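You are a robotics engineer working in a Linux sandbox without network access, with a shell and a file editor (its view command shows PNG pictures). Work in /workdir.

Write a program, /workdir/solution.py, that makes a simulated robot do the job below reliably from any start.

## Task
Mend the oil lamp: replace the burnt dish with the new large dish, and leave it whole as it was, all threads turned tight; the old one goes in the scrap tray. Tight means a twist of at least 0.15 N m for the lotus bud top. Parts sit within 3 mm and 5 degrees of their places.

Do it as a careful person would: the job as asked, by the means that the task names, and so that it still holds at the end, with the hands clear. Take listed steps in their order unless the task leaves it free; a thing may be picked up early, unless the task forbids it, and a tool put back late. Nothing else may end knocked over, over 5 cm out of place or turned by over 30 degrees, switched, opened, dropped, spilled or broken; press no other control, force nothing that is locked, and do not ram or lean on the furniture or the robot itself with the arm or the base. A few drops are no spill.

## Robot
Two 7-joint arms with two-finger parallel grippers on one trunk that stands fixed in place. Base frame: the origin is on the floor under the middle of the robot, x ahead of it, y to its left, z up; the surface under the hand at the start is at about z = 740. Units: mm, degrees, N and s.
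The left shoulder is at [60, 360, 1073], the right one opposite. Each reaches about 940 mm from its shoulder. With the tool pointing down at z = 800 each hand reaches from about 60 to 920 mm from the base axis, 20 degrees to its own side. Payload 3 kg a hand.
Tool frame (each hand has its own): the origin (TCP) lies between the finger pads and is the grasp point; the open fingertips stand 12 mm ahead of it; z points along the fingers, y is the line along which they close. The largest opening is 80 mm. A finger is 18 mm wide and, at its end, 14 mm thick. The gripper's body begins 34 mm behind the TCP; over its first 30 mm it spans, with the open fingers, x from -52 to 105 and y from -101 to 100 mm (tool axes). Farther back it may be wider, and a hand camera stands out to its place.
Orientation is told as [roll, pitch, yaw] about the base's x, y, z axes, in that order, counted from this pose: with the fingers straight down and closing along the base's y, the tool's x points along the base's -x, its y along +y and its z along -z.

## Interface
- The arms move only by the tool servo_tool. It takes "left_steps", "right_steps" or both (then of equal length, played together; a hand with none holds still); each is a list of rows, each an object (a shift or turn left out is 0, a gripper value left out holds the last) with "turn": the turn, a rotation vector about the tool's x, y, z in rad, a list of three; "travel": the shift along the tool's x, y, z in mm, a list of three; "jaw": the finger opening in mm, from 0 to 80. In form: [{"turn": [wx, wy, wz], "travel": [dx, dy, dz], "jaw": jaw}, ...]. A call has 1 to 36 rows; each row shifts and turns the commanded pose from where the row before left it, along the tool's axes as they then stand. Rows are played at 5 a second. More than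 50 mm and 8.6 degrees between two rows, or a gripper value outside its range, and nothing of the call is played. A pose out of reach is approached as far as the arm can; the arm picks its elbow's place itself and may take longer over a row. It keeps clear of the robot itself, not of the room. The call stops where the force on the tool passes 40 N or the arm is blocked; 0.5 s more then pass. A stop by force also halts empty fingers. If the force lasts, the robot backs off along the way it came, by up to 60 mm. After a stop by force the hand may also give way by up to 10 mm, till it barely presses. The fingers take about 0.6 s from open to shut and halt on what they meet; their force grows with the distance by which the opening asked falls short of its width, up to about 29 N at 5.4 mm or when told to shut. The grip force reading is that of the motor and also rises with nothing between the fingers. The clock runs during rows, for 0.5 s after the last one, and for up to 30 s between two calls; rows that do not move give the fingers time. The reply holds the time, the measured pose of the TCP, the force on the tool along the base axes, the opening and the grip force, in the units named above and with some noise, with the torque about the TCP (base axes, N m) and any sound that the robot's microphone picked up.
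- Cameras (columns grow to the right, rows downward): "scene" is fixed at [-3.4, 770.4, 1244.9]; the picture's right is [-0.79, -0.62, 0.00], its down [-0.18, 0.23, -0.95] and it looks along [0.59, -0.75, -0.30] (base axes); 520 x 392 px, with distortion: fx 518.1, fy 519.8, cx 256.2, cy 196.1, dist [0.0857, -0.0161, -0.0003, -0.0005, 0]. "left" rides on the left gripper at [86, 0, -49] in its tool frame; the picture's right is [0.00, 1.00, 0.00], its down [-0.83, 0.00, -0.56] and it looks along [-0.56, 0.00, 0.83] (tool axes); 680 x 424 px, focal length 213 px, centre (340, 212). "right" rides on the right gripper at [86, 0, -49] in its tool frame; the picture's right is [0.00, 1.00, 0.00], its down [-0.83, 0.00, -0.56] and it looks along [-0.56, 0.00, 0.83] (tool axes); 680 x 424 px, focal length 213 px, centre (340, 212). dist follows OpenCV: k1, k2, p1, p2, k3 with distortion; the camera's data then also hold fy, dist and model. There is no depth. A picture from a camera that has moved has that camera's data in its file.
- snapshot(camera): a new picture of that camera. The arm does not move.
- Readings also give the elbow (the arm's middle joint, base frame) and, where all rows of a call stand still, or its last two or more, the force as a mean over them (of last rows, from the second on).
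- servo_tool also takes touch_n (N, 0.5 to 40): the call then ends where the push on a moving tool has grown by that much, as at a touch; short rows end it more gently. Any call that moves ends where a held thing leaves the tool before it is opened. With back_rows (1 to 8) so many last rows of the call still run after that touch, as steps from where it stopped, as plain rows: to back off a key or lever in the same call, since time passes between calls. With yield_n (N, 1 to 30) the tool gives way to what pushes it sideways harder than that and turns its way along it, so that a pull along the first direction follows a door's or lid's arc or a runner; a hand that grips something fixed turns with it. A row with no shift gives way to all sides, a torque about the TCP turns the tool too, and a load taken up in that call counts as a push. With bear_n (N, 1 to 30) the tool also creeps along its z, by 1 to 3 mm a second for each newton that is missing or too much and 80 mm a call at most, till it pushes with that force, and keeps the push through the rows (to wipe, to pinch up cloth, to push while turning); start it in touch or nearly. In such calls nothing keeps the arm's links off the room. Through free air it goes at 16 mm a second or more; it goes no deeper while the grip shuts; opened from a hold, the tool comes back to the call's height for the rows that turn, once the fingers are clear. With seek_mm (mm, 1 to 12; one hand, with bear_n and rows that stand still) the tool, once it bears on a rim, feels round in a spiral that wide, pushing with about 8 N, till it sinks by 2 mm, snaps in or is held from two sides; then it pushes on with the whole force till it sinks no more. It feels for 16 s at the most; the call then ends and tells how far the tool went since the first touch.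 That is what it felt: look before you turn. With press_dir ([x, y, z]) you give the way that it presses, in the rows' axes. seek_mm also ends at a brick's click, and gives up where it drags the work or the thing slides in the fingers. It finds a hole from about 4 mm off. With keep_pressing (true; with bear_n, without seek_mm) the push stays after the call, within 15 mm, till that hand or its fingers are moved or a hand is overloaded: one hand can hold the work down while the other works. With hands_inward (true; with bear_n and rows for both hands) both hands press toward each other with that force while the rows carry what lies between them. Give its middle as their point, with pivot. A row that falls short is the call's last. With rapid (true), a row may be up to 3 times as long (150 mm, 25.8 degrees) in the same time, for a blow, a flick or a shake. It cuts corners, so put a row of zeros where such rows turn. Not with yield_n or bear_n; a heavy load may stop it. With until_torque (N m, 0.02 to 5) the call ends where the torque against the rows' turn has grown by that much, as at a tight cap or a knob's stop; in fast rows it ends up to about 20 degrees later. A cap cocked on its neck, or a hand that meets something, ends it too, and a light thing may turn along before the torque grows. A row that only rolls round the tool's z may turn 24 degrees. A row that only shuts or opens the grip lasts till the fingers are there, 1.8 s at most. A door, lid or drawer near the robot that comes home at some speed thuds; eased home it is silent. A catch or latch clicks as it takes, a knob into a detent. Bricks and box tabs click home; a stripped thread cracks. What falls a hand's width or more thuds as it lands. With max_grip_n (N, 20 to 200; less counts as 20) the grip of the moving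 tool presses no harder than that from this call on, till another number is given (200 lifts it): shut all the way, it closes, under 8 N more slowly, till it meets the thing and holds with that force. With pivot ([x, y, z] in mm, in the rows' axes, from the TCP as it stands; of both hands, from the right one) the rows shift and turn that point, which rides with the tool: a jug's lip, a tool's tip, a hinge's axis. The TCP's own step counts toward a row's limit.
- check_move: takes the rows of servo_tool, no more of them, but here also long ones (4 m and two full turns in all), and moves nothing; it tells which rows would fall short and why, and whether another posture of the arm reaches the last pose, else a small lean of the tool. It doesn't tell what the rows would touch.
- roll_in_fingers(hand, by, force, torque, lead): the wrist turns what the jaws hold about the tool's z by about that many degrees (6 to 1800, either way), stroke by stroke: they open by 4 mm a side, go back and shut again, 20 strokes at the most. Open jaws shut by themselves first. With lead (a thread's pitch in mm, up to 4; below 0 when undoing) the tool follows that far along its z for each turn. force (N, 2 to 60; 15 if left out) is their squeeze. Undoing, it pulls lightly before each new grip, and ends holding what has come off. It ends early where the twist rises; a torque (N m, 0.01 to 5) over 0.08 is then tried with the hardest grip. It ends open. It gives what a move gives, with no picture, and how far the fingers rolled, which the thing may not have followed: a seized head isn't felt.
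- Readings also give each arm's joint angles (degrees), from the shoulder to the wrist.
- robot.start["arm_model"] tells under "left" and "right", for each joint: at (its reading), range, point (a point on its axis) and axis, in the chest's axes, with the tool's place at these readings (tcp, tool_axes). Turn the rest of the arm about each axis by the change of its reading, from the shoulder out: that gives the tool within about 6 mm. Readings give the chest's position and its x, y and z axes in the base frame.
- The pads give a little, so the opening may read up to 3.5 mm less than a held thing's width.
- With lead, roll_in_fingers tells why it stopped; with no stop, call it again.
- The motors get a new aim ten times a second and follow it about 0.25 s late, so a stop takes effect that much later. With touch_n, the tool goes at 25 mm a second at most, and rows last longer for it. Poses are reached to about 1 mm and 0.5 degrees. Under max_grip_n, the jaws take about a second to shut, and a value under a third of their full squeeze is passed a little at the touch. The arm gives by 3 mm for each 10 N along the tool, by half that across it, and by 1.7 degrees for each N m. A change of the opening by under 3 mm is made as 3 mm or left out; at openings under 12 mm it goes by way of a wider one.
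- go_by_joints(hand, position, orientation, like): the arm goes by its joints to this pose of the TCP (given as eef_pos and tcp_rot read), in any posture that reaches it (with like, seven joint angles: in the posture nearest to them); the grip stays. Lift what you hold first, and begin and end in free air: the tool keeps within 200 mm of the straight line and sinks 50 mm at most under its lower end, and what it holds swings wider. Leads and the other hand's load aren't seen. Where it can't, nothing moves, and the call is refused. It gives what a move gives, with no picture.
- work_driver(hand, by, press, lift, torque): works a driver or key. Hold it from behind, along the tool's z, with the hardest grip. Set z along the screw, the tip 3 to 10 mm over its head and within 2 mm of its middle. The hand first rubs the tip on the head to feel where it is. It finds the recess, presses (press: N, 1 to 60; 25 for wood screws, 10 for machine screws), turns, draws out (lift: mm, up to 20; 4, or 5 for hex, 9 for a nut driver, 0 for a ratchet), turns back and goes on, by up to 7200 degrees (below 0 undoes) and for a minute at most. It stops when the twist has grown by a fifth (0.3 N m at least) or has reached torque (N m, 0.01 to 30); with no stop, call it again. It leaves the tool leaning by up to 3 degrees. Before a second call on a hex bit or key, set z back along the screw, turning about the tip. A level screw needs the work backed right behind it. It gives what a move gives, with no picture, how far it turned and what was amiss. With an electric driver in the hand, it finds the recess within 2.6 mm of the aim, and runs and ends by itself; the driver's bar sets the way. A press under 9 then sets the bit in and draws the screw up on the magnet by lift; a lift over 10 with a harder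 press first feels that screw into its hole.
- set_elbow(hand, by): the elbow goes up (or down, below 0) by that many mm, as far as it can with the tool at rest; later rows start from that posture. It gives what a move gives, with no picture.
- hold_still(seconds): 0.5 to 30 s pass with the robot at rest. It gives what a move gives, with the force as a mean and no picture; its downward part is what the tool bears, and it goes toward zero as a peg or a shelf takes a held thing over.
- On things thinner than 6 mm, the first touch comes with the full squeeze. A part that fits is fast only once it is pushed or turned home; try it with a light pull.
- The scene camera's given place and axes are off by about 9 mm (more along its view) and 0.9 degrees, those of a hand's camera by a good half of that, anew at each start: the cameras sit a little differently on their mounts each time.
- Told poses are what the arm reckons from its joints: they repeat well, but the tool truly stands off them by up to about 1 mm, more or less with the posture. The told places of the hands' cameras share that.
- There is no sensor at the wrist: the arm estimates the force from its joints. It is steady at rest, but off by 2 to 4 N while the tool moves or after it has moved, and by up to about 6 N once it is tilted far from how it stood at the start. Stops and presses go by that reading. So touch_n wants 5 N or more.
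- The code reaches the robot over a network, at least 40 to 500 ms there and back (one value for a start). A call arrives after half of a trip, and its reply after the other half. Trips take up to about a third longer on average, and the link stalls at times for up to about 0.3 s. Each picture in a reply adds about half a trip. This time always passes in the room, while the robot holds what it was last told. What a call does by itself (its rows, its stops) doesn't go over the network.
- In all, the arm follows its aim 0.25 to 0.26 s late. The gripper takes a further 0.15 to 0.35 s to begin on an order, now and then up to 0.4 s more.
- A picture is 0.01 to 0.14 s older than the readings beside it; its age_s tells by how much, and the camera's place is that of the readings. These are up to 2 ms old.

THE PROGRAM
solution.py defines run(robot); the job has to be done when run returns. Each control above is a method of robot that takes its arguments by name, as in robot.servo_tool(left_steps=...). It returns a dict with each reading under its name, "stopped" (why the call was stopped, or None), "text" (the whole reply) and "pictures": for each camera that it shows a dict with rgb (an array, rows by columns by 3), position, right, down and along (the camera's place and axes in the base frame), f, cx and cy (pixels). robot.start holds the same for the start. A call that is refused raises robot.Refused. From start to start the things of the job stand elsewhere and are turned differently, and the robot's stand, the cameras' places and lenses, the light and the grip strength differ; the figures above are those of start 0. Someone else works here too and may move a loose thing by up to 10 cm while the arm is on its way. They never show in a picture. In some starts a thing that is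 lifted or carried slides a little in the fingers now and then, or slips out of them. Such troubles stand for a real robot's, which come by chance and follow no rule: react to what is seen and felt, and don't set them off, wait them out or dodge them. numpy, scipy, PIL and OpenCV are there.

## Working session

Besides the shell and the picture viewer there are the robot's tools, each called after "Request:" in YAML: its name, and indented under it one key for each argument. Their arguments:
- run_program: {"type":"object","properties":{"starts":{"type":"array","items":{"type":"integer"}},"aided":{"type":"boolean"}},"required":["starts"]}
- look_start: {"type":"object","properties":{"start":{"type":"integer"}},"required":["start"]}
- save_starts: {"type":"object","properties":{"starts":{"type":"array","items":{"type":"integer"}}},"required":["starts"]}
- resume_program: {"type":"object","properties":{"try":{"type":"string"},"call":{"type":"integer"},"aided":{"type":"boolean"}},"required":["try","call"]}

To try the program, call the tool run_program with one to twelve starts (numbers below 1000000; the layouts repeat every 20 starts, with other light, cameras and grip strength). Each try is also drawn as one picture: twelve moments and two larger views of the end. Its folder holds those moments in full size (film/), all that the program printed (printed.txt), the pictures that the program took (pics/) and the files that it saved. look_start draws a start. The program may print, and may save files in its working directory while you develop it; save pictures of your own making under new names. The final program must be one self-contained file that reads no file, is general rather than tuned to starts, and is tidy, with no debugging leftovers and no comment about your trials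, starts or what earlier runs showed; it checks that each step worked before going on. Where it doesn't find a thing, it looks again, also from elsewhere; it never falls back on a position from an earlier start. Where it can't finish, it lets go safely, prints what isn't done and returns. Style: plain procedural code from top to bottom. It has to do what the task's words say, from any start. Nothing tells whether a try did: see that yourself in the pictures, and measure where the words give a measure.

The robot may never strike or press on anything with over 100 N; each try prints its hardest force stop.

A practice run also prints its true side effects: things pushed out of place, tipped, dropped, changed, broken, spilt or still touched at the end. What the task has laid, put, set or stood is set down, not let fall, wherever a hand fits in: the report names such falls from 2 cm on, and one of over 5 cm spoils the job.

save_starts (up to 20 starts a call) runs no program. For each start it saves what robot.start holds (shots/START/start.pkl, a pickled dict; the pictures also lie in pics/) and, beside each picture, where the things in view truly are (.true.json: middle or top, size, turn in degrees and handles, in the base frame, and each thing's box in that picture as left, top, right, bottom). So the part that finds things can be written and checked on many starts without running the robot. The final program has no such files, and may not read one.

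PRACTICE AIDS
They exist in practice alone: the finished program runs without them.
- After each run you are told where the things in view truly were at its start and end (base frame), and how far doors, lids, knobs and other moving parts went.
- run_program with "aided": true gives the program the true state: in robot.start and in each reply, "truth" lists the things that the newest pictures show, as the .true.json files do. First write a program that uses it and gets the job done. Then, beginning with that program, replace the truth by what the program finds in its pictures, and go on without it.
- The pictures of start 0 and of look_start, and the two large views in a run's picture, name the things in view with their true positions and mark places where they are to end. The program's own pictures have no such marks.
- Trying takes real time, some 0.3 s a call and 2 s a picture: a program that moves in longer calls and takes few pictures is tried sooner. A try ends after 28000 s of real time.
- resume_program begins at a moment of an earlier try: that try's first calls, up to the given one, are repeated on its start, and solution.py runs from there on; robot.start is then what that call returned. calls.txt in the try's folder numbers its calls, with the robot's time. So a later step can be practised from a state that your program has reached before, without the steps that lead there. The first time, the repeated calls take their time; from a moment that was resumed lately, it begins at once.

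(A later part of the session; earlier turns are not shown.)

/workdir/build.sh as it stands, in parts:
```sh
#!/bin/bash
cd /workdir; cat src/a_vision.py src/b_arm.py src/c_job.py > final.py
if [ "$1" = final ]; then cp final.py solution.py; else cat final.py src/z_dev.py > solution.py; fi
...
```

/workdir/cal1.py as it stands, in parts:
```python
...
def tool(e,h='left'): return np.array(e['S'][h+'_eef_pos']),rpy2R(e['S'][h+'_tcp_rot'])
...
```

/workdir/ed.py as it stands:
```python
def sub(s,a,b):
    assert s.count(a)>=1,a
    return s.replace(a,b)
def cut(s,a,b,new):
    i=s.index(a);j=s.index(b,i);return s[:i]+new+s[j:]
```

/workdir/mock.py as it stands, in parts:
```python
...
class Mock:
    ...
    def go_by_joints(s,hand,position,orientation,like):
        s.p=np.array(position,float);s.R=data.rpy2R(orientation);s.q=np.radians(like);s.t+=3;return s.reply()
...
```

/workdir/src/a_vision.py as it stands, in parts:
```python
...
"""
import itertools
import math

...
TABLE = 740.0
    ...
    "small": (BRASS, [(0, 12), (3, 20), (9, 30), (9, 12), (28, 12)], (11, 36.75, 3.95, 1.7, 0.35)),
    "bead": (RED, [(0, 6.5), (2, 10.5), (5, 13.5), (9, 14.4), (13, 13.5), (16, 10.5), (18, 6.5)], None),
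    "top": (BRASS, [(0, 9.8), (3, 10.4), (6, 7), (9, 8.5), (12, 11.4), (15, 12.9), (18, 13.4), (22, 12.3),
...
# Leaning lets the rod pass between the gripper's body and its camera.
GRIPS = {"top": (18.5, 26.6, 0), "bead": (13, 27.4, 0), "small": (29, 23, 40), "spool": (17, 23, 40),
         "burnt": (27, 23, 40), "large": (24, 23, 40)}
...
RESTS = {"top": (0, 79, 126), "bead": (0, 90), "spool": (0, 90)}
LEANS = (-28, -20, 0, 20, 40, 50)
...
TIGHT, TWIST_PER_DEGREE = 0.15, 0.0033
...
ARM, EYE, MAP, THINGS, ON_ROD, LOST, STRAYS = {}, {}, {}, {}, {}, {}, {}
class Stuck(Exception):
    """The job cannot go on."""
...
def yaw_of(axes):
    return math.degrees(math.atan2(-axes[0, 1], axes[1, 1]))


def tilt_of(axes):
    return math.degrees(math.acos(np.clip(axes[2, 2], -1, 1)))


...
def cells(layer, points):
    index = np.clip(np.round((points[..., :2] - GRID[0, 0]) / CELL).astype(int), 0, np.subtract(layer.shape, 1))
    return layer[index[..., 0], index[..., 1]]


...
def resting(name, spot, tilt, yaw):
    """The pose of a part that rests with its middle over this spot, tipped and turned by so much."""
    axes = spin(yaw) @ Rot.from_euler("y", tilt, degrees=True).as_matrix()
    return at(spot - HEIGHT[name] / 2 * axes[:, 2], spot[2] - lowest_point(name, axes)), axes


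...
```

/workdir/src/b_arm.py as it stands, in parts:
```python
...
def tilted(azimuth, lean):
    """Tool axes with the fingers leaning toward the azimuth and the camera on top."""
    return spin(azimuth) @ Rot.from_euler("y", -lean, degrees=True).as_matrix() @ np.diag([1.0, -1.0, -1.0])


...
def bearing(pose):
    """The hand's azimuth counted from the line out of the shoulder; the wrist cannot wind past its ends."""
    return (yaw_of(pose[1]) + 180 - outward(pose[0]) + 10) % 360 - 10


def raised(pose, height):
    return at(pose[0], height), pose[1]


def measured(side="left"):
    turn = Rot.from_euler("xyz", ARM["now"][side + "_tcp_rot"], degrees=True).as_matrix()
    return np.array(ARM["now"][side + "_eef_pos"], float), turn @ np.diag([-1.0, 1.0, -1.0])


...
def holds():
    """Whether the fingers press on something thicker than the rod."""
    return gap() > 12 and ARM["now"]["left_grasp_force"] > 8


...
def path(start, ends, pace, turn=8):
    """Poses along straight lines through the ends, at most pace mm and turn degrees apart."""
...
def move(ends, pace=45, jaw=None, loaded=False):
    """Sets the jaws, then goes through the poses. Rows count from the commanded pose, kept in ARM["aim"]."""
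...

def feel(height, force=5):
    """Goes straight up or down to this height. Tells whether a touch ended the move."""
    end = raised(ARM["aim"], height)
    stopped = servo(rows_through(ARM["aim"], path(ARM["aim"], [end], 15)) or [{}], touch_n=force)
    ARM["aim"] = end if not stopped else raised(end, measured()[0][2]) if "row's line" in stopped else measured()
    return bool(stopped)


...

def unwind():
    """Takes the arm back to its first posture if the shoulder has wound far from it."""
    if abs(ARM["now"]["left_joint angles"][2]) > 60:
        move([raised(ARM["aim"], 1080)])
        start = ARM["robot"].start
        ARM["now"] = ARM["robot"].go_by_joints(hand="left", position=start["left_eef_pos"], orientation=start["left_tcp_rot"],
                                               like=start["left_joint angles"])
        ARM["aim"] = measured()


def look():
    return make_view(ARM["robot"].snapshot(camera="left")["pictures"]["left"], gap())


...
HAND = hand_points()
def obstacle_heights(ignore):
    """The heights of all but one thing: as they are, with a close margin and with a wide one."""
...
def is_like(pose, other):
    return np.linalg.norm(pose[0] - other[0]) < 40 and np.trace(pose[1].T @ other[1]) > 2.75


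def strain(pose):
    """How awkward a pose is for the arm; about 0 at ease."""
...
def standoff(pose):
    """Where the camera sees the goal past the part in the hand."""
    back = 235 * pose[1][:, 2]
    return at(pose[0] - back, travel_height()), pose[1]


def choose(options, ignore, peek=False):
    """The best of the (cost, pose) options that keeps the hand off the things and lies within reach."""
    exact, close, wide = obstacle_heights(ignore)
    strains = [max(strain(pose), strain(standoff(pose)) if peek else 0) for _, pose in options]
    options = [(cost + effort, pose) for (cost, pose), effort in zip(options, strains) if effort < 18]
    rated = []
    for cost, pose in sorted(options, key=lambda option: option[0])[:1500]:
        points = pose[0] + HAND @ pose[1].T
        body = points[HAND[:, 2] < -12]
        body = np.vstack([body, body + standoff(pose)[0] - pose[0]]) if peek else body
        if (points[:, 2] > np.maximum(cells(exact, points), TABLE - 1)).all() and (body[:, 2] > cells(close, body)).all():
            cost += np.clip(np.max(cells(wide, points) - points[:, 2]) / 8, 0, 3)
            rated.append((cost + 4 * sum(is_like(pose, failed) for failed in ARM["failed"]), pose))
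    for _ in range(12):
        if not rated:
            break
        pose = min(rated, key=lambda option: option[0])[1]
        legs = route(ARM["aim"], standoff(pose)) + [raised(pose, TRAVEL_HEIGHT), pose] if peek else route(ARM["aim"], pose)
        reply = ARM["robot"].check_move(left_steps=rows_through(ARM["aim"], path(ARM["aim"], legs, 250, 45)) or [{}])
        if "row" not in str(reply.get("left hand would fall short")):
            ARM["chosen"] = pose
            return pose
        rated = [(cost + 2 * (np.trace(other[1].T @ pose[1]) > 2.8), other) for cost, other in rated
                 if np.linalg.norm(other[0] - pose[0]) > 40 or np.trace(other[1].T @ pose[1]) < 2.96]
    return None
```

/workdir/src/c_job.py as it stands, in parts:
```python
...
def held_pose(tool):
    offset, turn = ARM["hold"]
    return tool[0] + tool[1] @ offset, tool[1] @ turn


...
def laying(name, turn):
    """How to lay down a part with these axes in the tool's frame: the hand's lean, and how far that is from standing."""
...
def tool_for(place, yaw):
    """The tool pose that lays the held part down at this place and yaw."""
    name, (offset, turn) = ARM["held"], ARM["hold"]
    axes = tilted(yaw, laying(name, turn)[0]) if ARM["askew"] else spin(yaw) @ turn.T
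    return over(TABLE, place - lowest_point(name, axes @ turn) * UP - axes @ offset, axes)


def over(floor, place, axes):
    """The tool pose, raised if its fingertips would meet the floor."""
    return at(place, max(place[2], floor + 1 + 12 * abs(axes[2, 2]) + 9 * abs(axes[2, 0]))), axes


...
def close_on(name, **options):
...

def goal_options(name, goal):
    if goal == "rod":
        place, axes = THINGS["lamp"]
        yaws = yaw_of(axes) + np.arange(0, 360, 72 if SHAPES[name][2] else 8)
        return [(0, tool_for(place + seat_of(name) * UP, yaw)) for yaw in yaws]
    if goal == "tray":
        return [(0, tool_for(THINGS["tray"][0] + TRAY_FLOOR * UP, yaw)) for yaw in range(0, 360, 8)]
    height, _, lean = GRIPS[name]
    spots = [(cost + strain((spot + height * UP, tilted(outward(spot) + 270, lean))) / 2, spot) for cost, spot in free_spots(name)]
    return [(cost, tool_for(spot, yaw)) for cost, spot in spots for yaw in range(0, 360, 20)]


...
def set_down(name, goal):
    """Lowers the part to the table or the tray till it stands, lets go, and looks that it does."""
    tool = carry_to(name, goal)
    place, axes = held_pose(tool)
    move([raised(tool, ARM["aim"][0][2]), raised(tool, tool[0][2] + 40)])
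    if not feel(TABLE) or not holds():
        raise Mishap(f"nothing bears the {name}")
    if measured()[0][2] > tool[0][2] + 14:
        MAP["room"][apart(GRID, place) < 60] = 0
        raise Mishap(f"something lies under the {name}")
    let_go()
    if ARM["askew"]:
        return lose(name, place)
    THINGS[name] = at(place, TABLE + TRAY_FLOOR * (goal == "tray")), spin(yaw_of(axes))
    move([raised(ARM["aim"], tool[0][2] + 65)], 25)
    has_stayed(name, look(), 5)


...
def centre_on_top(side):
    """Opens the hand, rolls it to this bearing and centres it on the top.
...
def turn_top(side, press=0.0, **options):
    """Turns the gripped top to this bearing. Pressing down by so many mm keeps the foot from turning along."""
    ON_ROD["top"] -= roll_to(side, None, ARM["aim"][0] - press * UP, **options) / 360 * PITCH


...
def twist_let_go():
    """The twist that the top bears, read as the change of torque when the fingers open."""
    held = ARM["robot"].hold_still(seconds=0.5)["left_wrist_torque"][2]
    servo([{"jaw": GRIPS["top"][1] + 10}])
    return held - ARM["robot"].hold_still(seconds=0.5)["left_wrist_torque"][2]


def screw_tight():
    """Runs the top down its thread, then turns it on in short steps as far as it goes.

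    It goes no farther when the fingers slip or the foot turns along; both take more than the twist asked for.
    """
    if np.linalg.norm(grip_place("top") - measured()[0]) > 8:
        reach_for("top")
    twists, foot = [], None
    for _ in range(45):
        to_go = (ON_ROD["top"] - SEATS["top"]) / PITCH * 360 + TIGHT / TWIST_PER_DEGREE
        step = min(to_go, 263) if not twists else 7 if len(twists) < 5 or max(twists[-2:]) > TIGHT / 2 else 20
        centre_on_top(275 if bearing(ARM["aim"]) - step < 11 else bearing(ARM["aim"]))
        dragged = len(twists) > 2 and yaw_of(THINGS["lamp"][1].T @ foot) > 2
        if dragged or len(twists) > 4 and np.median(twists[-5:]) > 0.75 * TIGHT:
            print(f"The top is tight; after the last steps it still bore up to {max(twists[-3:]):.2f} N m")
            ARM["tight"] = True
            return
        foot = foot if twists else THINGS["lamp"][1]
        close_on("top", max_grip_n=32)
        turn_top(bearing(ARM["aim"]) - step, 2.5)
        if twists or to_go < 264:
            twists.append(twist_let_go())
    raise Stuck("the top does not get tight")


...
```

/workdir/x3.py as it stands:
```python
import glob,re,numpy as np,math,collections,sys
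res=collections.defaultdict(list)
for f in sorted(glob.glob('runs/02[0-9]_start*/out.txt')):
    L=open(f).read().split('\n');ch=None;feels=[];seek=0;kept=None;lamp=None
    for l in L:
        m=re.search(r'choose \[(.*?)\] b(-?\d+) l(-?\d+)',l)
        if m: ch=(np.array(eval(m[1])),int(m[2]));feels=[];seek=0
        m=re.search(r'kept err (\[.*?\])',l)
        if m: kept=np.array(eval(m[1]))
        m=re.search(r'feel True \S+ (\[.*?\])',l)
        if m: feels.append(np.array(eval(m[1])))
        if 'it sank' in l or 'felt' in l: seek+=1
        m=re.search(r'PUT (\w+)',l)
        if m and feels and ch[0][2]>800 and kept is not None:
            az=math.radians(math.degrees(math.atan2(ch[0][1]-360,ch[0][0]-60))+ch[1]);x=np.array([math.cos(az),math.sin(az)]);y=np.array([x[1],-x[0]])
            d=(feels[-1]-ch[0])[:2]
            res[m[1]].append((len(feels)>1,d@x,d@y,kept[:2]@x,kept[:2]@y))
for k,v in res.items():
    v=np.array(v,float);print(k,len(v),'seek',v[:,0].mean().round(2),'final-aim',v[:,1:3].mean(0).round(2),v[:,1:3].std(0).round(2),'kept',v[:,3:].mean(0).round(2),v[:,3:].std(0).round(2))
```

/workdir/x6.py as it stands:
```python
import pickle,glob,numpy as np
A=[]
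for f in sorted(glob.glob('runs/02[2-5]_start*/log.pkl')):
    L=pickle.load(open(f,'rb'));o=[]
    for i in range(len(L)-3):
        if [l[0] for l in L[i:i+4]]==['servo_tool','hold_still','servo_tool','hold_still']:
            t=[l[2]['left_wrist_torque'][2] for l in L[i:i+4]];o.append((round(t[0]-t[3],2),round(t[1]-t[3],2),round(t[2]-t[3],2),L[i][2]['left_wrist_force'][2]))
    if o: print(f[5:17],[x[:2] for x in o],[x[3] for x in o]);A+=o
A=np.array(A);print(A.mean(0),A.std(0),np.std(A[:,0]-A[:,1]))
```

```bash
cd /workdir; cp -r src src_025; cat > /tmp/e.py <<'E'
from ed import *
s=open('src/a_vision.py').read()
s=sub(s,'[(0, 6.5), (2, 10.5), (5, 13.5), (9, 14.4), (13, 13.5), (16, 10.5), (18, 6.5)]','[(0, 8), (2, 11.6), (5, 13.8), (9, 14.4), (13, 13), (16, 9.6), (18, 4)]')
open('src/a_vision.py','w').write(s)
s=open('src/b_arm.py').read()
s=sub(s,'def feel(height, force=5):','def feel(height, force=5, pace=15):')
s=sub(s,'path(ARM["aim"], [end], 15)) or [{}], touch_n=force)','path(ARM["aim"], [end], pace)) or [{}], touch_n=force)')
s=cut(s,'def unwind():','def look():','''def unwind():
    """Takes the empty hand back to its first posture if the shoulder has wound far from it, where the arm finds a way."""
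    if abs(ARM["now"]["left_joint angles"][2]) > 60 and not holds():
        move([raised(ARM["aim"], 1080)])
        start = ARM["robot"].start
        with contextlib.suppress(ARM["robot"].Refused):
            ARM["now"] = ARM["robot"].go_by_joints(hand="left", position=start["left_eef_pos"], orientation=start["left_tcp_rot"],
                                                   like=start["left_joint angles"])
            ARM["aim"] = measured()


''')
s=cut(s,'def choose(','    for _ in range(12):','''def crowding(pose, heights, peek=False):
    """How near the hand comes to the things: from 0 with a wide margin to 3 with a close one, and 99 with none."""
    exact, close, wide = heights
    points = pose[0] + HAND @ pose[1].T
    body = points[HAND[:, 2] < -12]
    body = np.vstack([body, body + standoff(pose)[0] - pose[0]]) if peek else body
    clear = (points[:, 2] > np.maximum(cells(exact, points), TABLE - 1)).all() and (body[:, 2] > cells(close, body)).all()
    return np.clip(np.max(cells(wide, points) - points[:, 2]) / 8, 0, 3) if clear else 99


def choose(options, ignore, peek=False):
    """The best of the (cost, pose) options that keeps the hand off the things and lies within reach."""
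    heights = obstacle_heights(ignore)
    strains = [max(strain(pose), strain(standoff(pose)) if peek else 0) for _, pose in options]
    options = [(cost + effort, pose) for (cost, pose), effort in zip(options, strains) if effort < 18]
    options = [(cost, crowding(pose, heights, peek), pose) for cost, pose in sorted(options, key=lambda option: option[0])[:1500]]
    rated = [(cost + crowd + 4 * sum(is_like(pose, failed) for failed in ARM["failed"]), pose)
             for cost, crowd, pose in options if crowd < 99]
''')
open('src/b_arm.py','w').write(s)
s=open('src/a_vision.py').read()
s=sub(s,'import itertools\n','import contextlib\nimport itertools\n')
open('src/a_vision.py','w').write(s)
s=open('src/c_job.py').read()
s=sub(s,'if not feel(TABLE) or not holds():','if not feel(TABLE, pace=3.5) or not holds():')
s=sub(s,'''    return [(cost, tool_for(spot, yaw)) for cost, spot in spots for yaw in range(0, 360, 20)]
''','''    options = [(cost, tool_for(spot, yaw)) for cost, spot in spots for yaw in range(0, 360, 20)]
    if name in RESTS and tilt_of(held_pose(options[0][1])[1]) % 160 > 40 if options else False:
        heights = obstacle_heights(None)
        options = [(cost + raising_cost(tool, heights), tool) for cost, tool in options]
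    return options
''')
s=sub(s,'''def goal_options(name, goal):''','''def raising_cost(tool, heights):
    """How hard it will be to take the held part again so as to stand it up, once it is laid on its side here."""
    tip = held_pose(tool)[1][:, 2]
    heading = math.degrees(math.atan2(tip[1], tip[0]))
    grips = [(tool[0], tilted(heading + side, lean)) for side, lean in ((0, LEANS[0]), (180, LEANS[-1]))]
    return min(strain(grip) + 2 * crowding(grip, heights) for grip in grips)


def goal_options(name, goal):''')
s=sub(s,'''    if name in RESTS and tilt_of(held_pose(options[0][1])[1]) % 160 > 40 if options else False:
''','''    if name in RESTS and laying(name, ARM["hold"][1])[1] > 20:
''')
s=cut(s,'        step = min(to_go, 263)','    raise Stuck("the top does not get tight")','''        step = min(to_go, 263) if not twists else 7 if len(twists) < 5 else 5 if max(twists[-2:]) > TIGHT / 2 else 20
        centre_on_top(275 if bearing(ARM["aim"]) - step < 11 else bearing(ARM["aim"]))
        dragged = len(twists) > 2 and yaw_of(THINGS["lamp"][1].T @ foot) > 2
        wanted = TIGHT * (1.1 if sum(twist > TIGHT / 2 for twist in twists) < 10 else 0.9)
        if dragged or len(twists) > 4 and sum(twist > wanted for twist in twists) > 1:
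            print(f"The top is tight; it bore a twist of {max(twists):.2f} N m")
            ARM["tight"] = True
            return
        foot = foot if twists else THINGS["lamp"][1]
        close_on("top", max_grip_n=32 if len(twists) < 5 else 200)
        turn_top(bearing(ARM["aim"]) - step, 2.5)
        if twists or to_go < 264:
            twists.append(twist_let_go())
''')
open('src/c_job.py','w').write(s)
E
python /tmp/e.py; ./build.sh; python - <<'E'
import numpy as np,importlib.util
spec=importlib.util.spec_from_file_location('f','/workdir/final.py');M=importlib.util.module_from_spec(spec);spec.loader.exec_module(M)
for name in('top','spool'):
  for tilt in M.RESTS[name]:
    for side in (0,180):
      for lean in M.LEANS:
        ax=M.resting(name,np.zeros(3),tilt,0)[1];t=M.tilted(side,lean);l,c=M.laying(name,t.T@ax)
        print(name,tilt,side,lean,'->',l,round(c,1),round(M.tilt_of(M.tilted(side,l)@t.T@ax)))
E
```

```text
1265 final.py
top 0 0 -28 -> -26 2.0 2
top 0 0 -20 -> -20 0.0 0
top 0 0 0 -> 0 0.0 0
top 0 0 20 -> 20 0.0 0
top 0 0 40 -> 40 0.0 0
top 0 0 50 -> 48 2.0 2
top 0 180 -28 -> -26 2.0 2
top 0 180 -20 -> -20 0.0 0
top 0 180 0 -> 0 0.0 0
top 0 180 20 -> 20 0.0 0
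top 0 180 40 -> 40 0.0 0
top 0 180 50 -> 48 2.0 2
top 79 0 -28 -> 48 3.0 3
top 79 0 -20 -> 48 11.0 11
top 79 0 0 -> 0 21.3 79
top 79 0 20 -> 20 21.3 79
top 79 0 40 -> 40 21.3 79
top 79 0 50 -> 48 23.3 81
top 79 180 -28 -> -26 23.3 81
top 79 180 -20 -> -20 21.3 79
top 79 180 0 -> 0 21.3 79
top 79 180 20 -> 20 21.3 79
top 79 180 40 -> -26 13.0 13
top 79 180 50 -> -26 3.0 3
top 126 0 -28 -> 19 21.3 79
top 126 0 -20 -> 27 21.3 79
top 126 0 0 -> 47 21.3 79
top 126 0 20 -> 20 34.0 126
top 126 0 40 -> 40 34.0 126
top 126 0 50 -> 48 36.0 128
top 126 180 -28 -> -26 36.0 128
top 126 180 -20 -> -20 34.0 126
top 126 180 0 -> 0 34.0 126
top 126 180 20 -> -26 22.3 80
top 126 180 40 -> -7 21.3 79
top 126 180 50 -> 3 21.3 79
spool 0 0 -28 -> -26 2.0 2
spool 0 0 -20 -> -20 0.0 0
spool 0 0 0 -> 0 0.0 0
spool 0 0 20 -> 20 0.0 0
spool 0 0 40 -> 40 0.0 0
spool 0 0 50 -> 48 2.0 2
spool 0 180 -28 -> -26 2.0 2
spool 0 180 -20 -> -20 0.0 0
spool 0 180 0 -> 0 0.0 0
spool 0 180 20 -> 20 0.0 0
spool 0 180 40 -> 40 0.0 0
spool 0 180 50 -> 48 2.0 2
spool 90 0 -28 -> 48 14.0 14
spool 90 0 -20 -> 48 22.0 22
spool 90 0 0 -> 0 24.3 90
spool 90 0 20 -> 20 24.3 90
spool 90 0 40 -> -26 24.0 156
spool 90 0 50 -> -26 14.0 166
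spool 90 180 -28 -> 48 14.0 166
spool 90 180 -20 -> 48 22.0 158
spool 90 180 0 -> 0 24.3 90
spool 90 180 20 -> 20 24.3 90
spool 90 180 40 -> -26 24.0 24
spool 90 180 50 -> -26 14.0 14
```

```bash
cd /workdir; cat > /tmp/e.py <<'E'
from ed import *
s=open('src/b_arm.py').read()
s=sub(s,'def feel(height, force=5, pace=15):','def feel(height, force=5):')
s=sub(s,'''    end = raised(ARM["aim"], height)
    stopped''','''    end, pace = raised(ARM["aim"], height), max(3.5, abs(height - ARM["aim"][0][2]) / 30)
    stopped''')
open('src/b_arm.py','w').write(s)
s=open('src/c_job.py').read()
s=sub(s,'feel(TABLE, pace=3.5)','feel(TABLE)')
open('src/c_job.py','w').write(s)
E
python /tmp/e.py; sed -i 's/^INJECT, SEED = .*/INJECT, SEED = 0.22, 0/' src/z_dev.py; ./build.sh; timeout 560 ./m2.sh "14 34 54" "4 8 28"
```

```text
1265 final.py
   fall bead 55
   fall bead 202
   -> [  6. 191.   0.] 90
   fall bead 59
   -> [ 18. 202.   0.] 90
   fall spool 42
   fall large 29
   -> [ 115. -192.    0.] 0
   fall spool 33
   -> [ 60. 133.   0.] 0
   fall small 59
   -> [189. 224.   0.] 0
   fall top 52
   -> [-41. 142.   0.] 79
14 True [0.0, 0.0] 769 307 ((-18.6), 'small', [580.0, 382.0, 750.0]) (8, 7, [520.0, 100.0, 1130.0]) arm 53 cpu 105
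   fall top 36
   -> [ 29. -16.  78.] 79
   fall burnt 198
   -> [ -28. -138.    0.] 0
   fall spool 51
   -> [ 51. 245.   0.] 0
34 True [0.1, -0.0] 601 241 ((-18.0), 'burnt', [565.0, 107.0, 833.0]) (8, 7, [520.0, 100.0, 1130.0]) arm 52 cpu 103
   fall bead 33
   fall spool 59
   fall spool 35
   fall small 55
   -> [161. 215.   0.] 0
   fall top 30
   -> [-64. 144.   0.] 79
54 True [-0.0, 0.0] 614 251 ((-0.6), 'small', [620.0, 240.0, 757.0]) (8, 7, [520.0, 100.0, 1130.0]) arm 53 cpu 63
   fall top 36
   -> [ -2. -25. 132.] 79
   fall spool 55
   -> [227. 187.   0.] 90
   fall bead 26
   -> [ 88. 239.   0.] 0
4 True [-0.0, -0.0] 676 265 ((-14.9), 'small', [443.0, 136.0, 887.0]) (9, 7, [520.0, 100.0, 1130.0]) arm 72 cpu 107
   fall top 37
   fall bead 40
   fall bead 215
   -> [108.  67.   0.] 90
   fall small 196
   -> [181.  30.   0.] 0
   fall spool 46
   fall top 25
   -> [ -6. 205.   0.] 126
8 True [0.0, 0.0] 736 297 ((-7.7), 'top', [441.0, 404.0, 753.0]) (9, 7, [520.0, 100.0, 1130.0]) arm 50 cpu 95
   fall top 211
   -> [34. 15. 78.] 126
   fall bead 30
   -> [55. 80.  0.] 0
   fall bead 57
   -> [ 63. 101.   0.] 0
   fall bead 59
   -> [ 82. 106.   0.] 90
   fall small 27
   fall small 35
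   fall spool 33
   fall spool 39
   -> [ 84. 120.   0.] 90
   fall small 34
   -> [184.  37.   0.] 0
28 True [-0.0, 0.0] 826 337 ((-18.0), 'burnt', [482.0, 214.0, 833.0]) (4, 7, [625.0, 347.0, 766.0]) arm 66 cpu 139
```

```bash
cd /workdir; sed -i 's/^INJECT, SEED = .*/INJECT, SEED = 0, 0/' src/z_dev.py; ./build.sh
```

```text
1265 final.py
```

Request:
run_program:
  starts: [134,136,137,138]
  aided: true

```text
start 134: the program ran to its end; ended at 597 s after 296 calls; force stops 0; side effects: none; picture: runs/026_start134/film.png
truly, at the start (base frame, mm): oil lamp foot middle [536.0, 123.0, 830.0], turned 89.0 degrees; lamp stem middle [536.0, 123.0, 793.0], turned 89.0 degrees; large dish middle [630.0, -58.0, 754.0], turned 109.0 degrees; lamp spool middle [536.0, 123.0, 850.0], turned 89.0 degrees; small dish middle [540.0, 123.0, 877.0], turned 89.0 degrees; red enamel bead middle [536.0, 123.0, 900.0], turned 89.0 degrees; lotus bud top middle [536.0, 123.0, 929.0], turned 89.0 degrees; burnt dish middle [542.0, 123.0, 823.0], turned 89.0 degrees; scrap top [421.0, -50.0, 744.0], turned -90.0 degrees
truly, at the end (base frame, mm): oil lamp foot middle [536.0, 123.0, 830.0], turned 89.0 degrees; lamp stem middle [536.0, 123.0, 793.0], turned 89.0 degrees; large dish middle [532.0, 120.0, 823.0], turned -56.0 degrees; lamp spool middle [536.0, 123.0, 850.0], turned 88.0 degrees; small dish middle [541.0, 123.0, 877.0], turned 88.0 degrees; red enamel bead middle [536.0, 122.0, 900.0], turned 100.0 degrees; lotus bud top middle [536.0, 123.0, 929.0], turned -160.0 degrees; burnt dish middle [431.0, -53.0, 758.0], turned 49.0 degrees; scrap top [421.0, -50.0, 744.0], turned -90.0 degrees; scrap tray middle [421.0, -50.0, 755.0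], turned -90.0 degrees; oil lamp leaflet middle [847.0, 93.0, 873.0], turned -89.0 degrees
truly, parts that move: red gift box right inner wall turns from 90 (shut) to 0 (open) degrees: 0 at the start, 0 to 0 on the way, 0 at the end; red gift box right wall top turns from 90 (shut) to 0 (open) degrees: 0 at the start, 0 to 0 on the way, 0 at the end; red gift box right outer wall turns from 90 (shut) to 0 (open) degrees: -0 at the start, -0 to -0 on the way, -0 at the end; red gift box right back ear turns from 90 (shut) to 0 (open) degrees: 0 at the start, 0 to 0 on the way, 0 at the end; red gift box right front ear turns from 90 (shut) to 0 (open) degrees: -0 at the start, -0 to -0 on the way, -0 at the end; red gift box right lid wing turns from 90 (shut) to 0 (open) degrees: 0 at the start, 0 to 0 on the way, 0 at the end; red gift box back wall turns from 90 (shut) to 0 (open) degrees: -0 at the start, -0 to -0 on the way, -0 at the end
The top is tight; it bore a twist of 0.22 N m

start 136: the program ran to its end; ended at 516 s after 291 calls; force stops 0; side effects: none; picture: runs/026_start136/film.png
truly, at the start (base frame, mm): oil lamp foot middle [406.0, 47.0, 830.0], turned 146.0 degrees; lamp stem middle [406.0, 47.0, 793.0], turned 146.0 degrees; large dish middle [598.0, -195.0, 754.0], turned 99.0 degrees; lamp spool middle [406.0, 47.0, 850.0], turned 146.0 degrees; small dish middle [408.0, 51.0, 877.0], turned 146.0 degrees; red enamel bead middle [406.0, 47.0, 900.0], turned 146.0 degrees; lotus bud top middle [406.0, 47.0, 929.0], turned 146.0 degrees; burnt dish middle [409.0, 52.0, 823.0], turned 146.0 degrees; scrap top [610.0, -5.0, 744.0], turned -145.0 degrees; red gift box right lid wing middle [619.0, 442.0, 741.0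], turned to 0.0 degrees (shut 90.0, open 0.0); red gift box right back ear middle [535.0, 431.0, 741.0], turned to 0.0 degrees (shut 90.0, open 0.0); red gift box right inner wall middle [454.0, 358.0, 741.0], turned to 0.0 degrees (shut 90.0, open 0.0); red gift box right wall top middle [454.0, 390.0, 741.0], turned to 0.0 degrees (shut 90.0, open 0.0); red gift box right outer wall middle [454.0, 422.0, 741.0], turned to -0.0 degrees (shut 90.0, open 0.0); scrap tray middle [610.0, -5.0, 755.0], turned -145.0 degrees
truly, at the end (base frame, mm): oil lamp foot middle [407.0, 47.0, 830.0], turned 146.0 degrees; lamp stem middle [408.0, 47.0, 793.0], turned 146.0 degrees; large dish middle [402.0, 45.0, 823.0], turned -70.0 degrees; lamp spool middle [407.0, 47.0, 850.0], turned 155.0 degrees; small dish middle [410.0, 50.0, 877.0], turned 145.0 degrees; red enamel bead middle [408.0, 47.0, 900.0], turned 145.0 degrees; lotus bud top middle [407.0, 47.0, 929.0], turned -92.0 degrees; burnt dish middle [611.0, 1.0, 758.0], turned 162.0 degrees; scrap top [610.0, -5.0, 744.0], turned -145.0 degrees; scrap tray middle [610.0, -5.0, 755.0], turned -145.0 degrees; oil lamp leaflet middle [853.0, -76.0, 873.0], turned -87.0 degrees
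truly, parts that move: red gift box right lid wing turns from 90 (shut) to 0 (open) degrees: 0 at the start, 0 to 0 on the way, 0 at the end; red gift box right back ear turns from 90 (shut) to 0 (open) degrees: 0 at the start, 0 to 0 on the way, 0 at the end; red gift box right inner wall turns from 90 (shut) to 0 (open) degrees: 0 at the start, 0 to 0 on the way, 0 at the end; red gift box right wall top turns from 90 (shut) to 0 (open) degrees: 0 at the start, 0 to 0 on the way, 0 at the end; red gift box right outer wall turns from 90 (shut) to 0 (open) degrees: -0 at the start, -0 to -0 on the way, -0 at the end; red gift box right front ear turns from 90 (shut) to 0 (open) degrees: -0 at the start, -0 to -0 on the way, -0 at the end; red gift box back wall turns from 90 (shut) to 0 (open) degrees: -0 at the start, -0 to -0 on the way, -0 at the end
The top is tight; it bore a twist of 0.24 N m

start 137: the program ran to its end; ended at 569 s after 304 calls; force stops 1, the hardest at 40 N; side effects: none; picture: runs/026_start137/film.png
truly, at the start (base frame, mm): oil lamp foot middle [525.0, 231.0, 830.0], turned 139.0 degrees; lamp stem middle [525.0, 231.0, 793.0], turned 139.0 degrees; large dish middle [702.0, -26.0, 754.0], turned 93.0 degrees; lamp spool middle [525.0, 231.0, 850.0], turned 139.0 degrees; small dish middle [528.0, 234.0, 877.0], turned 139.0 degrees; red enamel bead middle [525.0, 231.0, 900.0], turned 139.0 degrees; lotus bud top middle [525.0, 231.0, 929.0], turned 139.0 degrees; burnt dish middle [529.0, 236.0, 823.0], turned 139.0 degrees; scrap top [504.0, -33.0, 744.0], turned -97.0 degrees; scrap tray middle [504.0, -33.0, 755.0], turned -97.0 degrees; red gift box right inner wall middle [503.0, 509.0, 741.0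], turned to 0.0 degrees (shut 90.0, open 0.0); red gift box right wall top middle [503.0, 540.0, 741.0], turned to 0.0 degrees (shut 90.0, open 0.0); red gift box right outer wall middle [503.0, 573.0, 741.0], turned to -0.0 degrees (shut 90.0, open 0.0); red gift box right front ear middle [422.0, 582.0, 741.0], turned to -0.0 degrees (shut 90.0, open 0.0); red gift box right back ear middle [585.0, 582.0, 741.0], turned to 0.0 degrees (shut 90.0, open 0.0)
truly, at the end (base frame, mm): oil lamp foot middle [526.0, 230.0, 830.0], turned 139.0 degrees; lamp stem middle [526.0, 230.0, 793.0], turned 139.0 degrees; large dish middle [531.0, 227.0, 823.0], turned 67.0 degrees; lamp spool middle [526.0, 230.0, 850.0], turned 138.0 degrees; small dish middle [528.0, 233.0, 877.0], turned 139.0 degrees; red enamel bead middle [526.0, 230.0, 900.0], turned -130.0 degrees; lotus bud top middle [526.0, 230.0, 929.0], turned -93.0 degrees; burnt dish middle [509.0, -31.0, 758.0], turned 122.0 degrees; scrap top [504.0, -33.0, 744.0], turned -97.0 degrees; scrap tray middle [504.0, -33.0, 755.0], turned -97.0 degrees; oil lamp leaflet middle [900.0, 83.0, 873.0], turned -85.0 degrees
truly, parts that move: red gift box right inner wall turns from 90 (shut) to 0 (open) degrees: 0 at the start, 0 to 0 on the way, 0 at the end; red gift box right wall top turns from 90 (shut) to 0 (open) degrees: 0 at the start, 0 to 0 on the way, 0 at the end; red gift box right outer wall turns from 90 (shut) to 0 (open) degrees: -0 at the start, -0 to -0 on the way, -0 at the end; red gift box right front ear turns from 90 (shut) to 0 (open) degrees: -0 at the start, -0 to -0 on the way, -0 at the end; red gift box right back ear turns from 90 (shut) to 0 (open) degrees: 0 at the start, 0 to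 0 on the way, 0 at the end; red gift box right lid wing turns from 90 (shut) to 0 (open) degrees: 0 at the start, 0 to 0 on the way, 0 at the end; red gift box lid turns from 90 (shut) to 0 (open) degrees: -0 at the start, -0 to -0 on the way, -0 at the end; red gift box tuck flap turns from 90 (shut) to 0 (open) degrees: -0 at the start, -0 to -0 on the way, -0 at the end
Mishap: the fingers missed the bead
The top is tight; it bore a twist of 0.22 N m

start 138: the program ran to its end; ended at 653 s after 315 calls; force stops 0; side effects: none; picture: runs/026_start138/film.png
truly, at the start (base frame, mm): oil lamp foot middle [525.0, 82.0, 830.0], turned 89.0 degrees; lamp stem middle [525.0, 82.0, 793.0], turned 89.0 degrees; large dish middle [668.0, -235.0, 754.0], turned 99.0 degrees; lamp spool middle [525.0, 82.0, 850.0], turned 89.0 degrees; small dish middle [529.0, 82.0, 877.0], turned 89.0 degrees; red enamel bead middle [525.0, 82.0, 900.0], turned 89.0 degrees; lotus bud top middle [525.0, 82.0, 929.0], turned 89.0 degrees; burnt dish middle [531.0, 82.0, 823.0], turned 89.0 degrees; scrap top [471.0, -200.0, 744.0], turned -90.0 degrees; red gift box right inner wall middle [504.0, 358.0, 741.0], turned to 0.0 degrees (shut 90.0, open 0.0); scrap tray middle [471.0, -200.0, 755.0], turned -90.0 degrees; red gift box right wall top middle [504.0, 390.0, 741.0], turned to 0.0 degrees (shut 90.0, open 0.0); red gift box right back ear middle [585.0, 431.0, 741.0], turned to 0.0 degrees (shut 90.0, open 0.0); red gift box right outer wall middle [504.0, 422.0, 741.0], turned to -0.0 degrees (shut 90.0, open 0.0); red gift box right lid wing middle [669.0, 442.0, 741.0], turned to 0.0 degrees (shut 90.0, open 0.0); red gift box right front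 ear middle [422.0, 431.0, 741.0], turned to -0.0 degrees (shut 90.0, open 0.0)
truly, at the end (base frame, mm): oil lamp foot middle [525.0, 81.0, 830.0], turned 89.0 degrees; lamp stem middle [526.0, 81.0, 793.0], turned 89.0 degrees; large dish middle [531.0, 80.0, 823.0], turned 88.0 degrees; lamp spool middle [526.0, 81.0, 850.0], turned 107.0 degrees; small dish middle [529.0, 81.0, 877.0], turned 88.0 degrees; red enamel bead middle [526.0, 82.0, 900.0], turned 104.0 degrees; lotus bud top middle [525.0, 81.0, 929.0], turned -146.0 degrees; burnt dish middle [476.0, -202.0, 758.0], turned 74.0 degrees; scrap top [471.0, -200.0, 744.0], turned -90.0 degrees; scrap tray middle [471.0, -200.0, 755.0], turned -90.0 degrees; oil lamp leaflet middle [892.0, -6.0, 873.0], turned -79.0 degrees
truly, parts that move: red gift box right inner wall turns from 90 (shut) to 0 (open) degrees: 0 at the start, 0 to 0 on the way, 0 at the end; red gift box right wall top turns from 90 (shut) to 0 (open) degrees: 0 at the start, 0 to 0 on the way, 0 at the end; red gift box right back ear turns from 90 (shut) to 0 (open) degrees: 0 at the start, 0 to 0 on the way, 0 at the end; red gift box right outer wall turns from 90 (shut) to 0 (open) degrees: -0 at the start, -0 to -0 on the way, -0 at the end; red gift box right lid wing turns from 90 (shut) to 0 (open) degrees: 0 at the start, 0 to 0 on the way, 0 at the end; red gift box right front ear turns from 90 (shut) to 0 (open) degrees: -0 at the start, -0 to -0 on the way, -0 at the end; red gift box back wall turns from 90 (shut) to 0 (open) degrees: -0 at the start, -0 to -0 on the way, -0 at the end
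The top is tight; it bore a twist of 0.25 N m
```

```bash
cd /workdir; grep -n -B8 -A22 "missed the bead" runs/026_start137/out.txt | cut -c1-200 | head -70; grep "40 N" runs/026_start137/out.txt | cut -c1-100; python x6.py | tail -0; grep -h twist runs/026*/out.txt; sed -i 's/02\[0-9\]/026/' x3.py; python x3.py
```

```text
101- 343.2   feel True 884.0 [525.6, 228.3, 891.7] [-0.6, 1.0, -0.3]
102- 348.5   sits True s0.65 err [0.2, -2.4, 0.0] yaw -1.1 tilt 0.0/0 rel -1.0
103- 348.5 PUT small call 190
104- 348.5   choose [479.2, 398.7, 753.0] b240 l0 room 98
105- 353.3   locate bead True s0.90 err [0.3, -1.3, 0.0] yaw -0.0 tilt 0.0/0
106- 358.3   feel False 753.0 [479.4, 398.4, 752.4] [-2.2, -2.3, -1.0]
107- 358.3   locate bead True s0.72 err [0.5, -1.1, 0.0] yaw -0.0 tilt 0.0/0
108- 358.3   STOP stopped in row 1 (left hand): the force on the tool passed its limit at 40 N (the readings are from after the stop); the commanded pose is now the measured one
109: 361.6 close_on RAISED the fingers missed the bead
110: 361.6 take RAISED the fingers missed the bead
111- 370.9   fallen bead 3 2 s0.92 err [0.6, -1.3, 0.0] yaw 12.0 tilt 0.0/0 [([480.0, 400.0, 749.0], 0)]
112- 370.9 found bead False call 204
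113- 370.9   choose [480.6, 398.7, 753.0] b149 l0 room 96
114- 370.9   choose [480.6, 398.7, 753.0] b149 l0 room 96
115- 380.1   fallen bead 4 1 s0.92 err [-0.1, -0.0, 0.0] yaw 12.0 tilt 0.0/0 [([480.0, 400.0, 749.0], 0)]
116- 386.4   feel False 753.0 [479.7, 399.7, 752.4] [-1.4, -0.4, -1.2]
117- 386.4   fallen bead 5 1 s0.90 err [-0.3, 0.3, 0.0] yaw 12.0 tilt 0.0/0 [([480.0, 400.0, 749.0], 0)]
118- 391.4 took bead call 212
119- 391.4   choose [526.2, 231.0, 903.3] b251 l0 room 155
120- 395.9   hold  s0.53/0.69 fit err [0.2, -0.6, -0.1] yaw 12.8 tilt 0.0/0 | kept err [0.2, -0.6, 0.3] yaw 12.8 tilt 0.0/0 gap 27.6
121- 395.9   locate lamp True s0.68 err [-0.4, -0.6, -0.0] yaw -0.1 tilt 0.0/0
122- 399.8   feel True 895.3 [526.6, 230.8, 932.0] [-1.7, -1.9, -0.2]
123- 399.8   STOP stopped in row 3 (left hand): it sank and bears again, or is held from two sides; the commanded pose is now the measured one
124- 409.6   feel True 895.3 [525.1, 230.2, 903.3] [-1.7, 1.0, 0.7]
125- 412.0 PUT bead call 221
126- 412.0   choose [399.5, 138.8, 758.5] b247 l0 room 155
127- 415.6   locate top True s0.66 err [-0.2, -0.2, 0.0] yaw 31.0 tilt 0.0/0
128- 420.4   feel False 758.5 [399.6, 138.5, 758.4] [-2.7, 0.4, -0.3]
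129- 420.4   locate top True s0.67 err [0.1, 0.1, 0.0] yaw 31.0 tilt 0.0/0
130- 422.1 took top call 228
131- 422.1   choose [525.4, 230.0, 933.5] b246 l-0 room 183
132- 425.2   hold  s0.51/0.51 fit err [-0.2, -0.6, 0.1] yaw 30.1 tilt 0.0/1 | kept err [-0.2, -0.6, -0.2] yaw 30.1 tilt 0.0/1 gap 26.5
 358.3   STOP stopped in row 1 (left hand): the force on the tool passed its limit at 40 N (the read
 543.6   twist 0.19 past 45 grip 28.6 true [89.0, -8.0]
 552.9   twist 0.15 past 52 grip 28.9 true [89.0, -133.0]
 562.1   twist 0.18 past 59 grip 28.5 true [89.0, -140.0]
 571.6   twist 0.16 past 66 grip 28.8 true [89.0, -147.0]
 581.1   twist 0.22 past 73 grip 28.7 true [89.0, -153.0]
 468.4   twist 0.12 past 45 grip 31.6 true [146.0, 50.0]
 476.8   twist 0.11 past 52 grip 31.6 true [146.0, -78.0]
 484.9   twist 0.16 past 59 grip 31.0 true [146.0, -78.0]
 493.3   twist 0.21 past 66 grip 31.3 true [146.0, -81.0]
 501.2   twist 0.24 past 73 grip 32.1 true [146.0, -86.0]
 518.0   twist 0.17 past 45 grip 32.0 true [139.0, 49.0]
 526.8   twist 0.22 past 52 grip 32.0 true [139.0, -80.0]
 535.7   twist 0.2 past 59 grip 32.9 true [139.0, -87.0]
 544.7   twist 0.19 past 66 grip 31.1 true [139.0, -92.0]
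 553.4   twist 0.21 past 73 grip 32.0 true [139.0, -92.0]
 547.4   twist 0.11 past 45 grip 29.6 true [90.0, -4.0]
 559.1   twist 0.07 past 52 grip 29.7 true [89.0, -124.0]
 569.7   twist 0.16 past 59 grip 29.6 true [89.0, -129.0]
 580.3   twist 0.16 past 66 grip 30.4 true [89.0, -134.0]
 591.2   twist 0.16 past 73 grip 30.3 true [89.0, -139.0]
 601.7   twist 0.15 past 78 grip 38.1 true [89.0, -141.0]
 612.4   twist 0.2 past 83 grip 38.1 true [89.0, -142.0]
 623.3   twist 0.16 past 88 grip 38.6 true [89.0, -142.0]
 634.2   twist 0.25 past 93 grip 38.1 true [89.0, -142.0]
large 4 seek 0.5 final-aim [ 0.96 -0.27] [0.4  0.37] kept [0.15 0.14] [0.21 0.59]
spool 4 seek 0.5 final-aim [ 0.34 -0.15] [0.47 0.38] kept [ 0.83 -0.07] [0.68 0.49]
small 4 seek 0.75 final-aim [ 0.65 -0.49] [0.24 0.19] kept [0.82 0.13] [0.59 0.36]
bead 4 seek 0.5 final-aim [ 0.94 -0.03] [0.65 0.44] kept [ 0.56 -0.45] [0.19 0.34]
top 4 seek 0.25 final-aim [ 0.14 -0.09] [0.68 0.54] kept [ 0.36 -0.17] [0.85 0.14]Exception ignored on flushing sys.stdout:
BrokenPipeError: [Errno 32] Broken pipe
```

```bash
cd /workdir; cat > /tmp/e.py <<'E'
from ed import *
s=open('src/a_vision.py').read()
s=sub(s,'"bead": (13, 27.4, 0), "small": (29, 23, 40), "spool": (17, 23, 40),','"bead": (14.5, 27.4, 0), "small": (29, 23, 40), "spool": (17.5, 23, 40),')
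open('src/a_vision.py','w').write(s)
s=open('src/c_job.py').read()
s=sub(s,'floor + 1 + 12 * abs','floor + 2.5 + 12 * abs')
open('src/c_job.py','w').write(s)
E
python /tmp/e.py; sed -i 's/^INJECT, SEED = .*/INJECT, SEED = 0.16, 1/' src/z_dev.py; ./build.sh; timeout 560 ./m2.sh "14" "8"
```

```text
1265 final.py
   fall bead 49
   fall spool 44
   fall spool 52
   -> [-57. 251.   0.] 90
   fall spool 237
   -> [-94. 249.   0.] 90
   fall top 41
   -> [-76. 139.   0.] 0
14 True [-0.0, -0.0] 621 249 ((-11.2), 'spool', [442.0, 372.0, 761.0]) (7, 4, [442.0, 372.0, 965.0]) arm 53 cpu 79
   fall bead 27
   fall bead 60
   -> [-22. 108.   0.] 0
   fall bead 52
   -> [ -3. 101.   0.] 90
   fall burnt 49
   fall top 42
   -> [ 16. 197.   0.] 126
8 True [-0.0, -0.0] 705 283 ((-6.5), 'top', [463.0, 396.0, 755.0]) (9, 7, [520.0, 100.0, 1130.0]) arm 69 cpu 115
```

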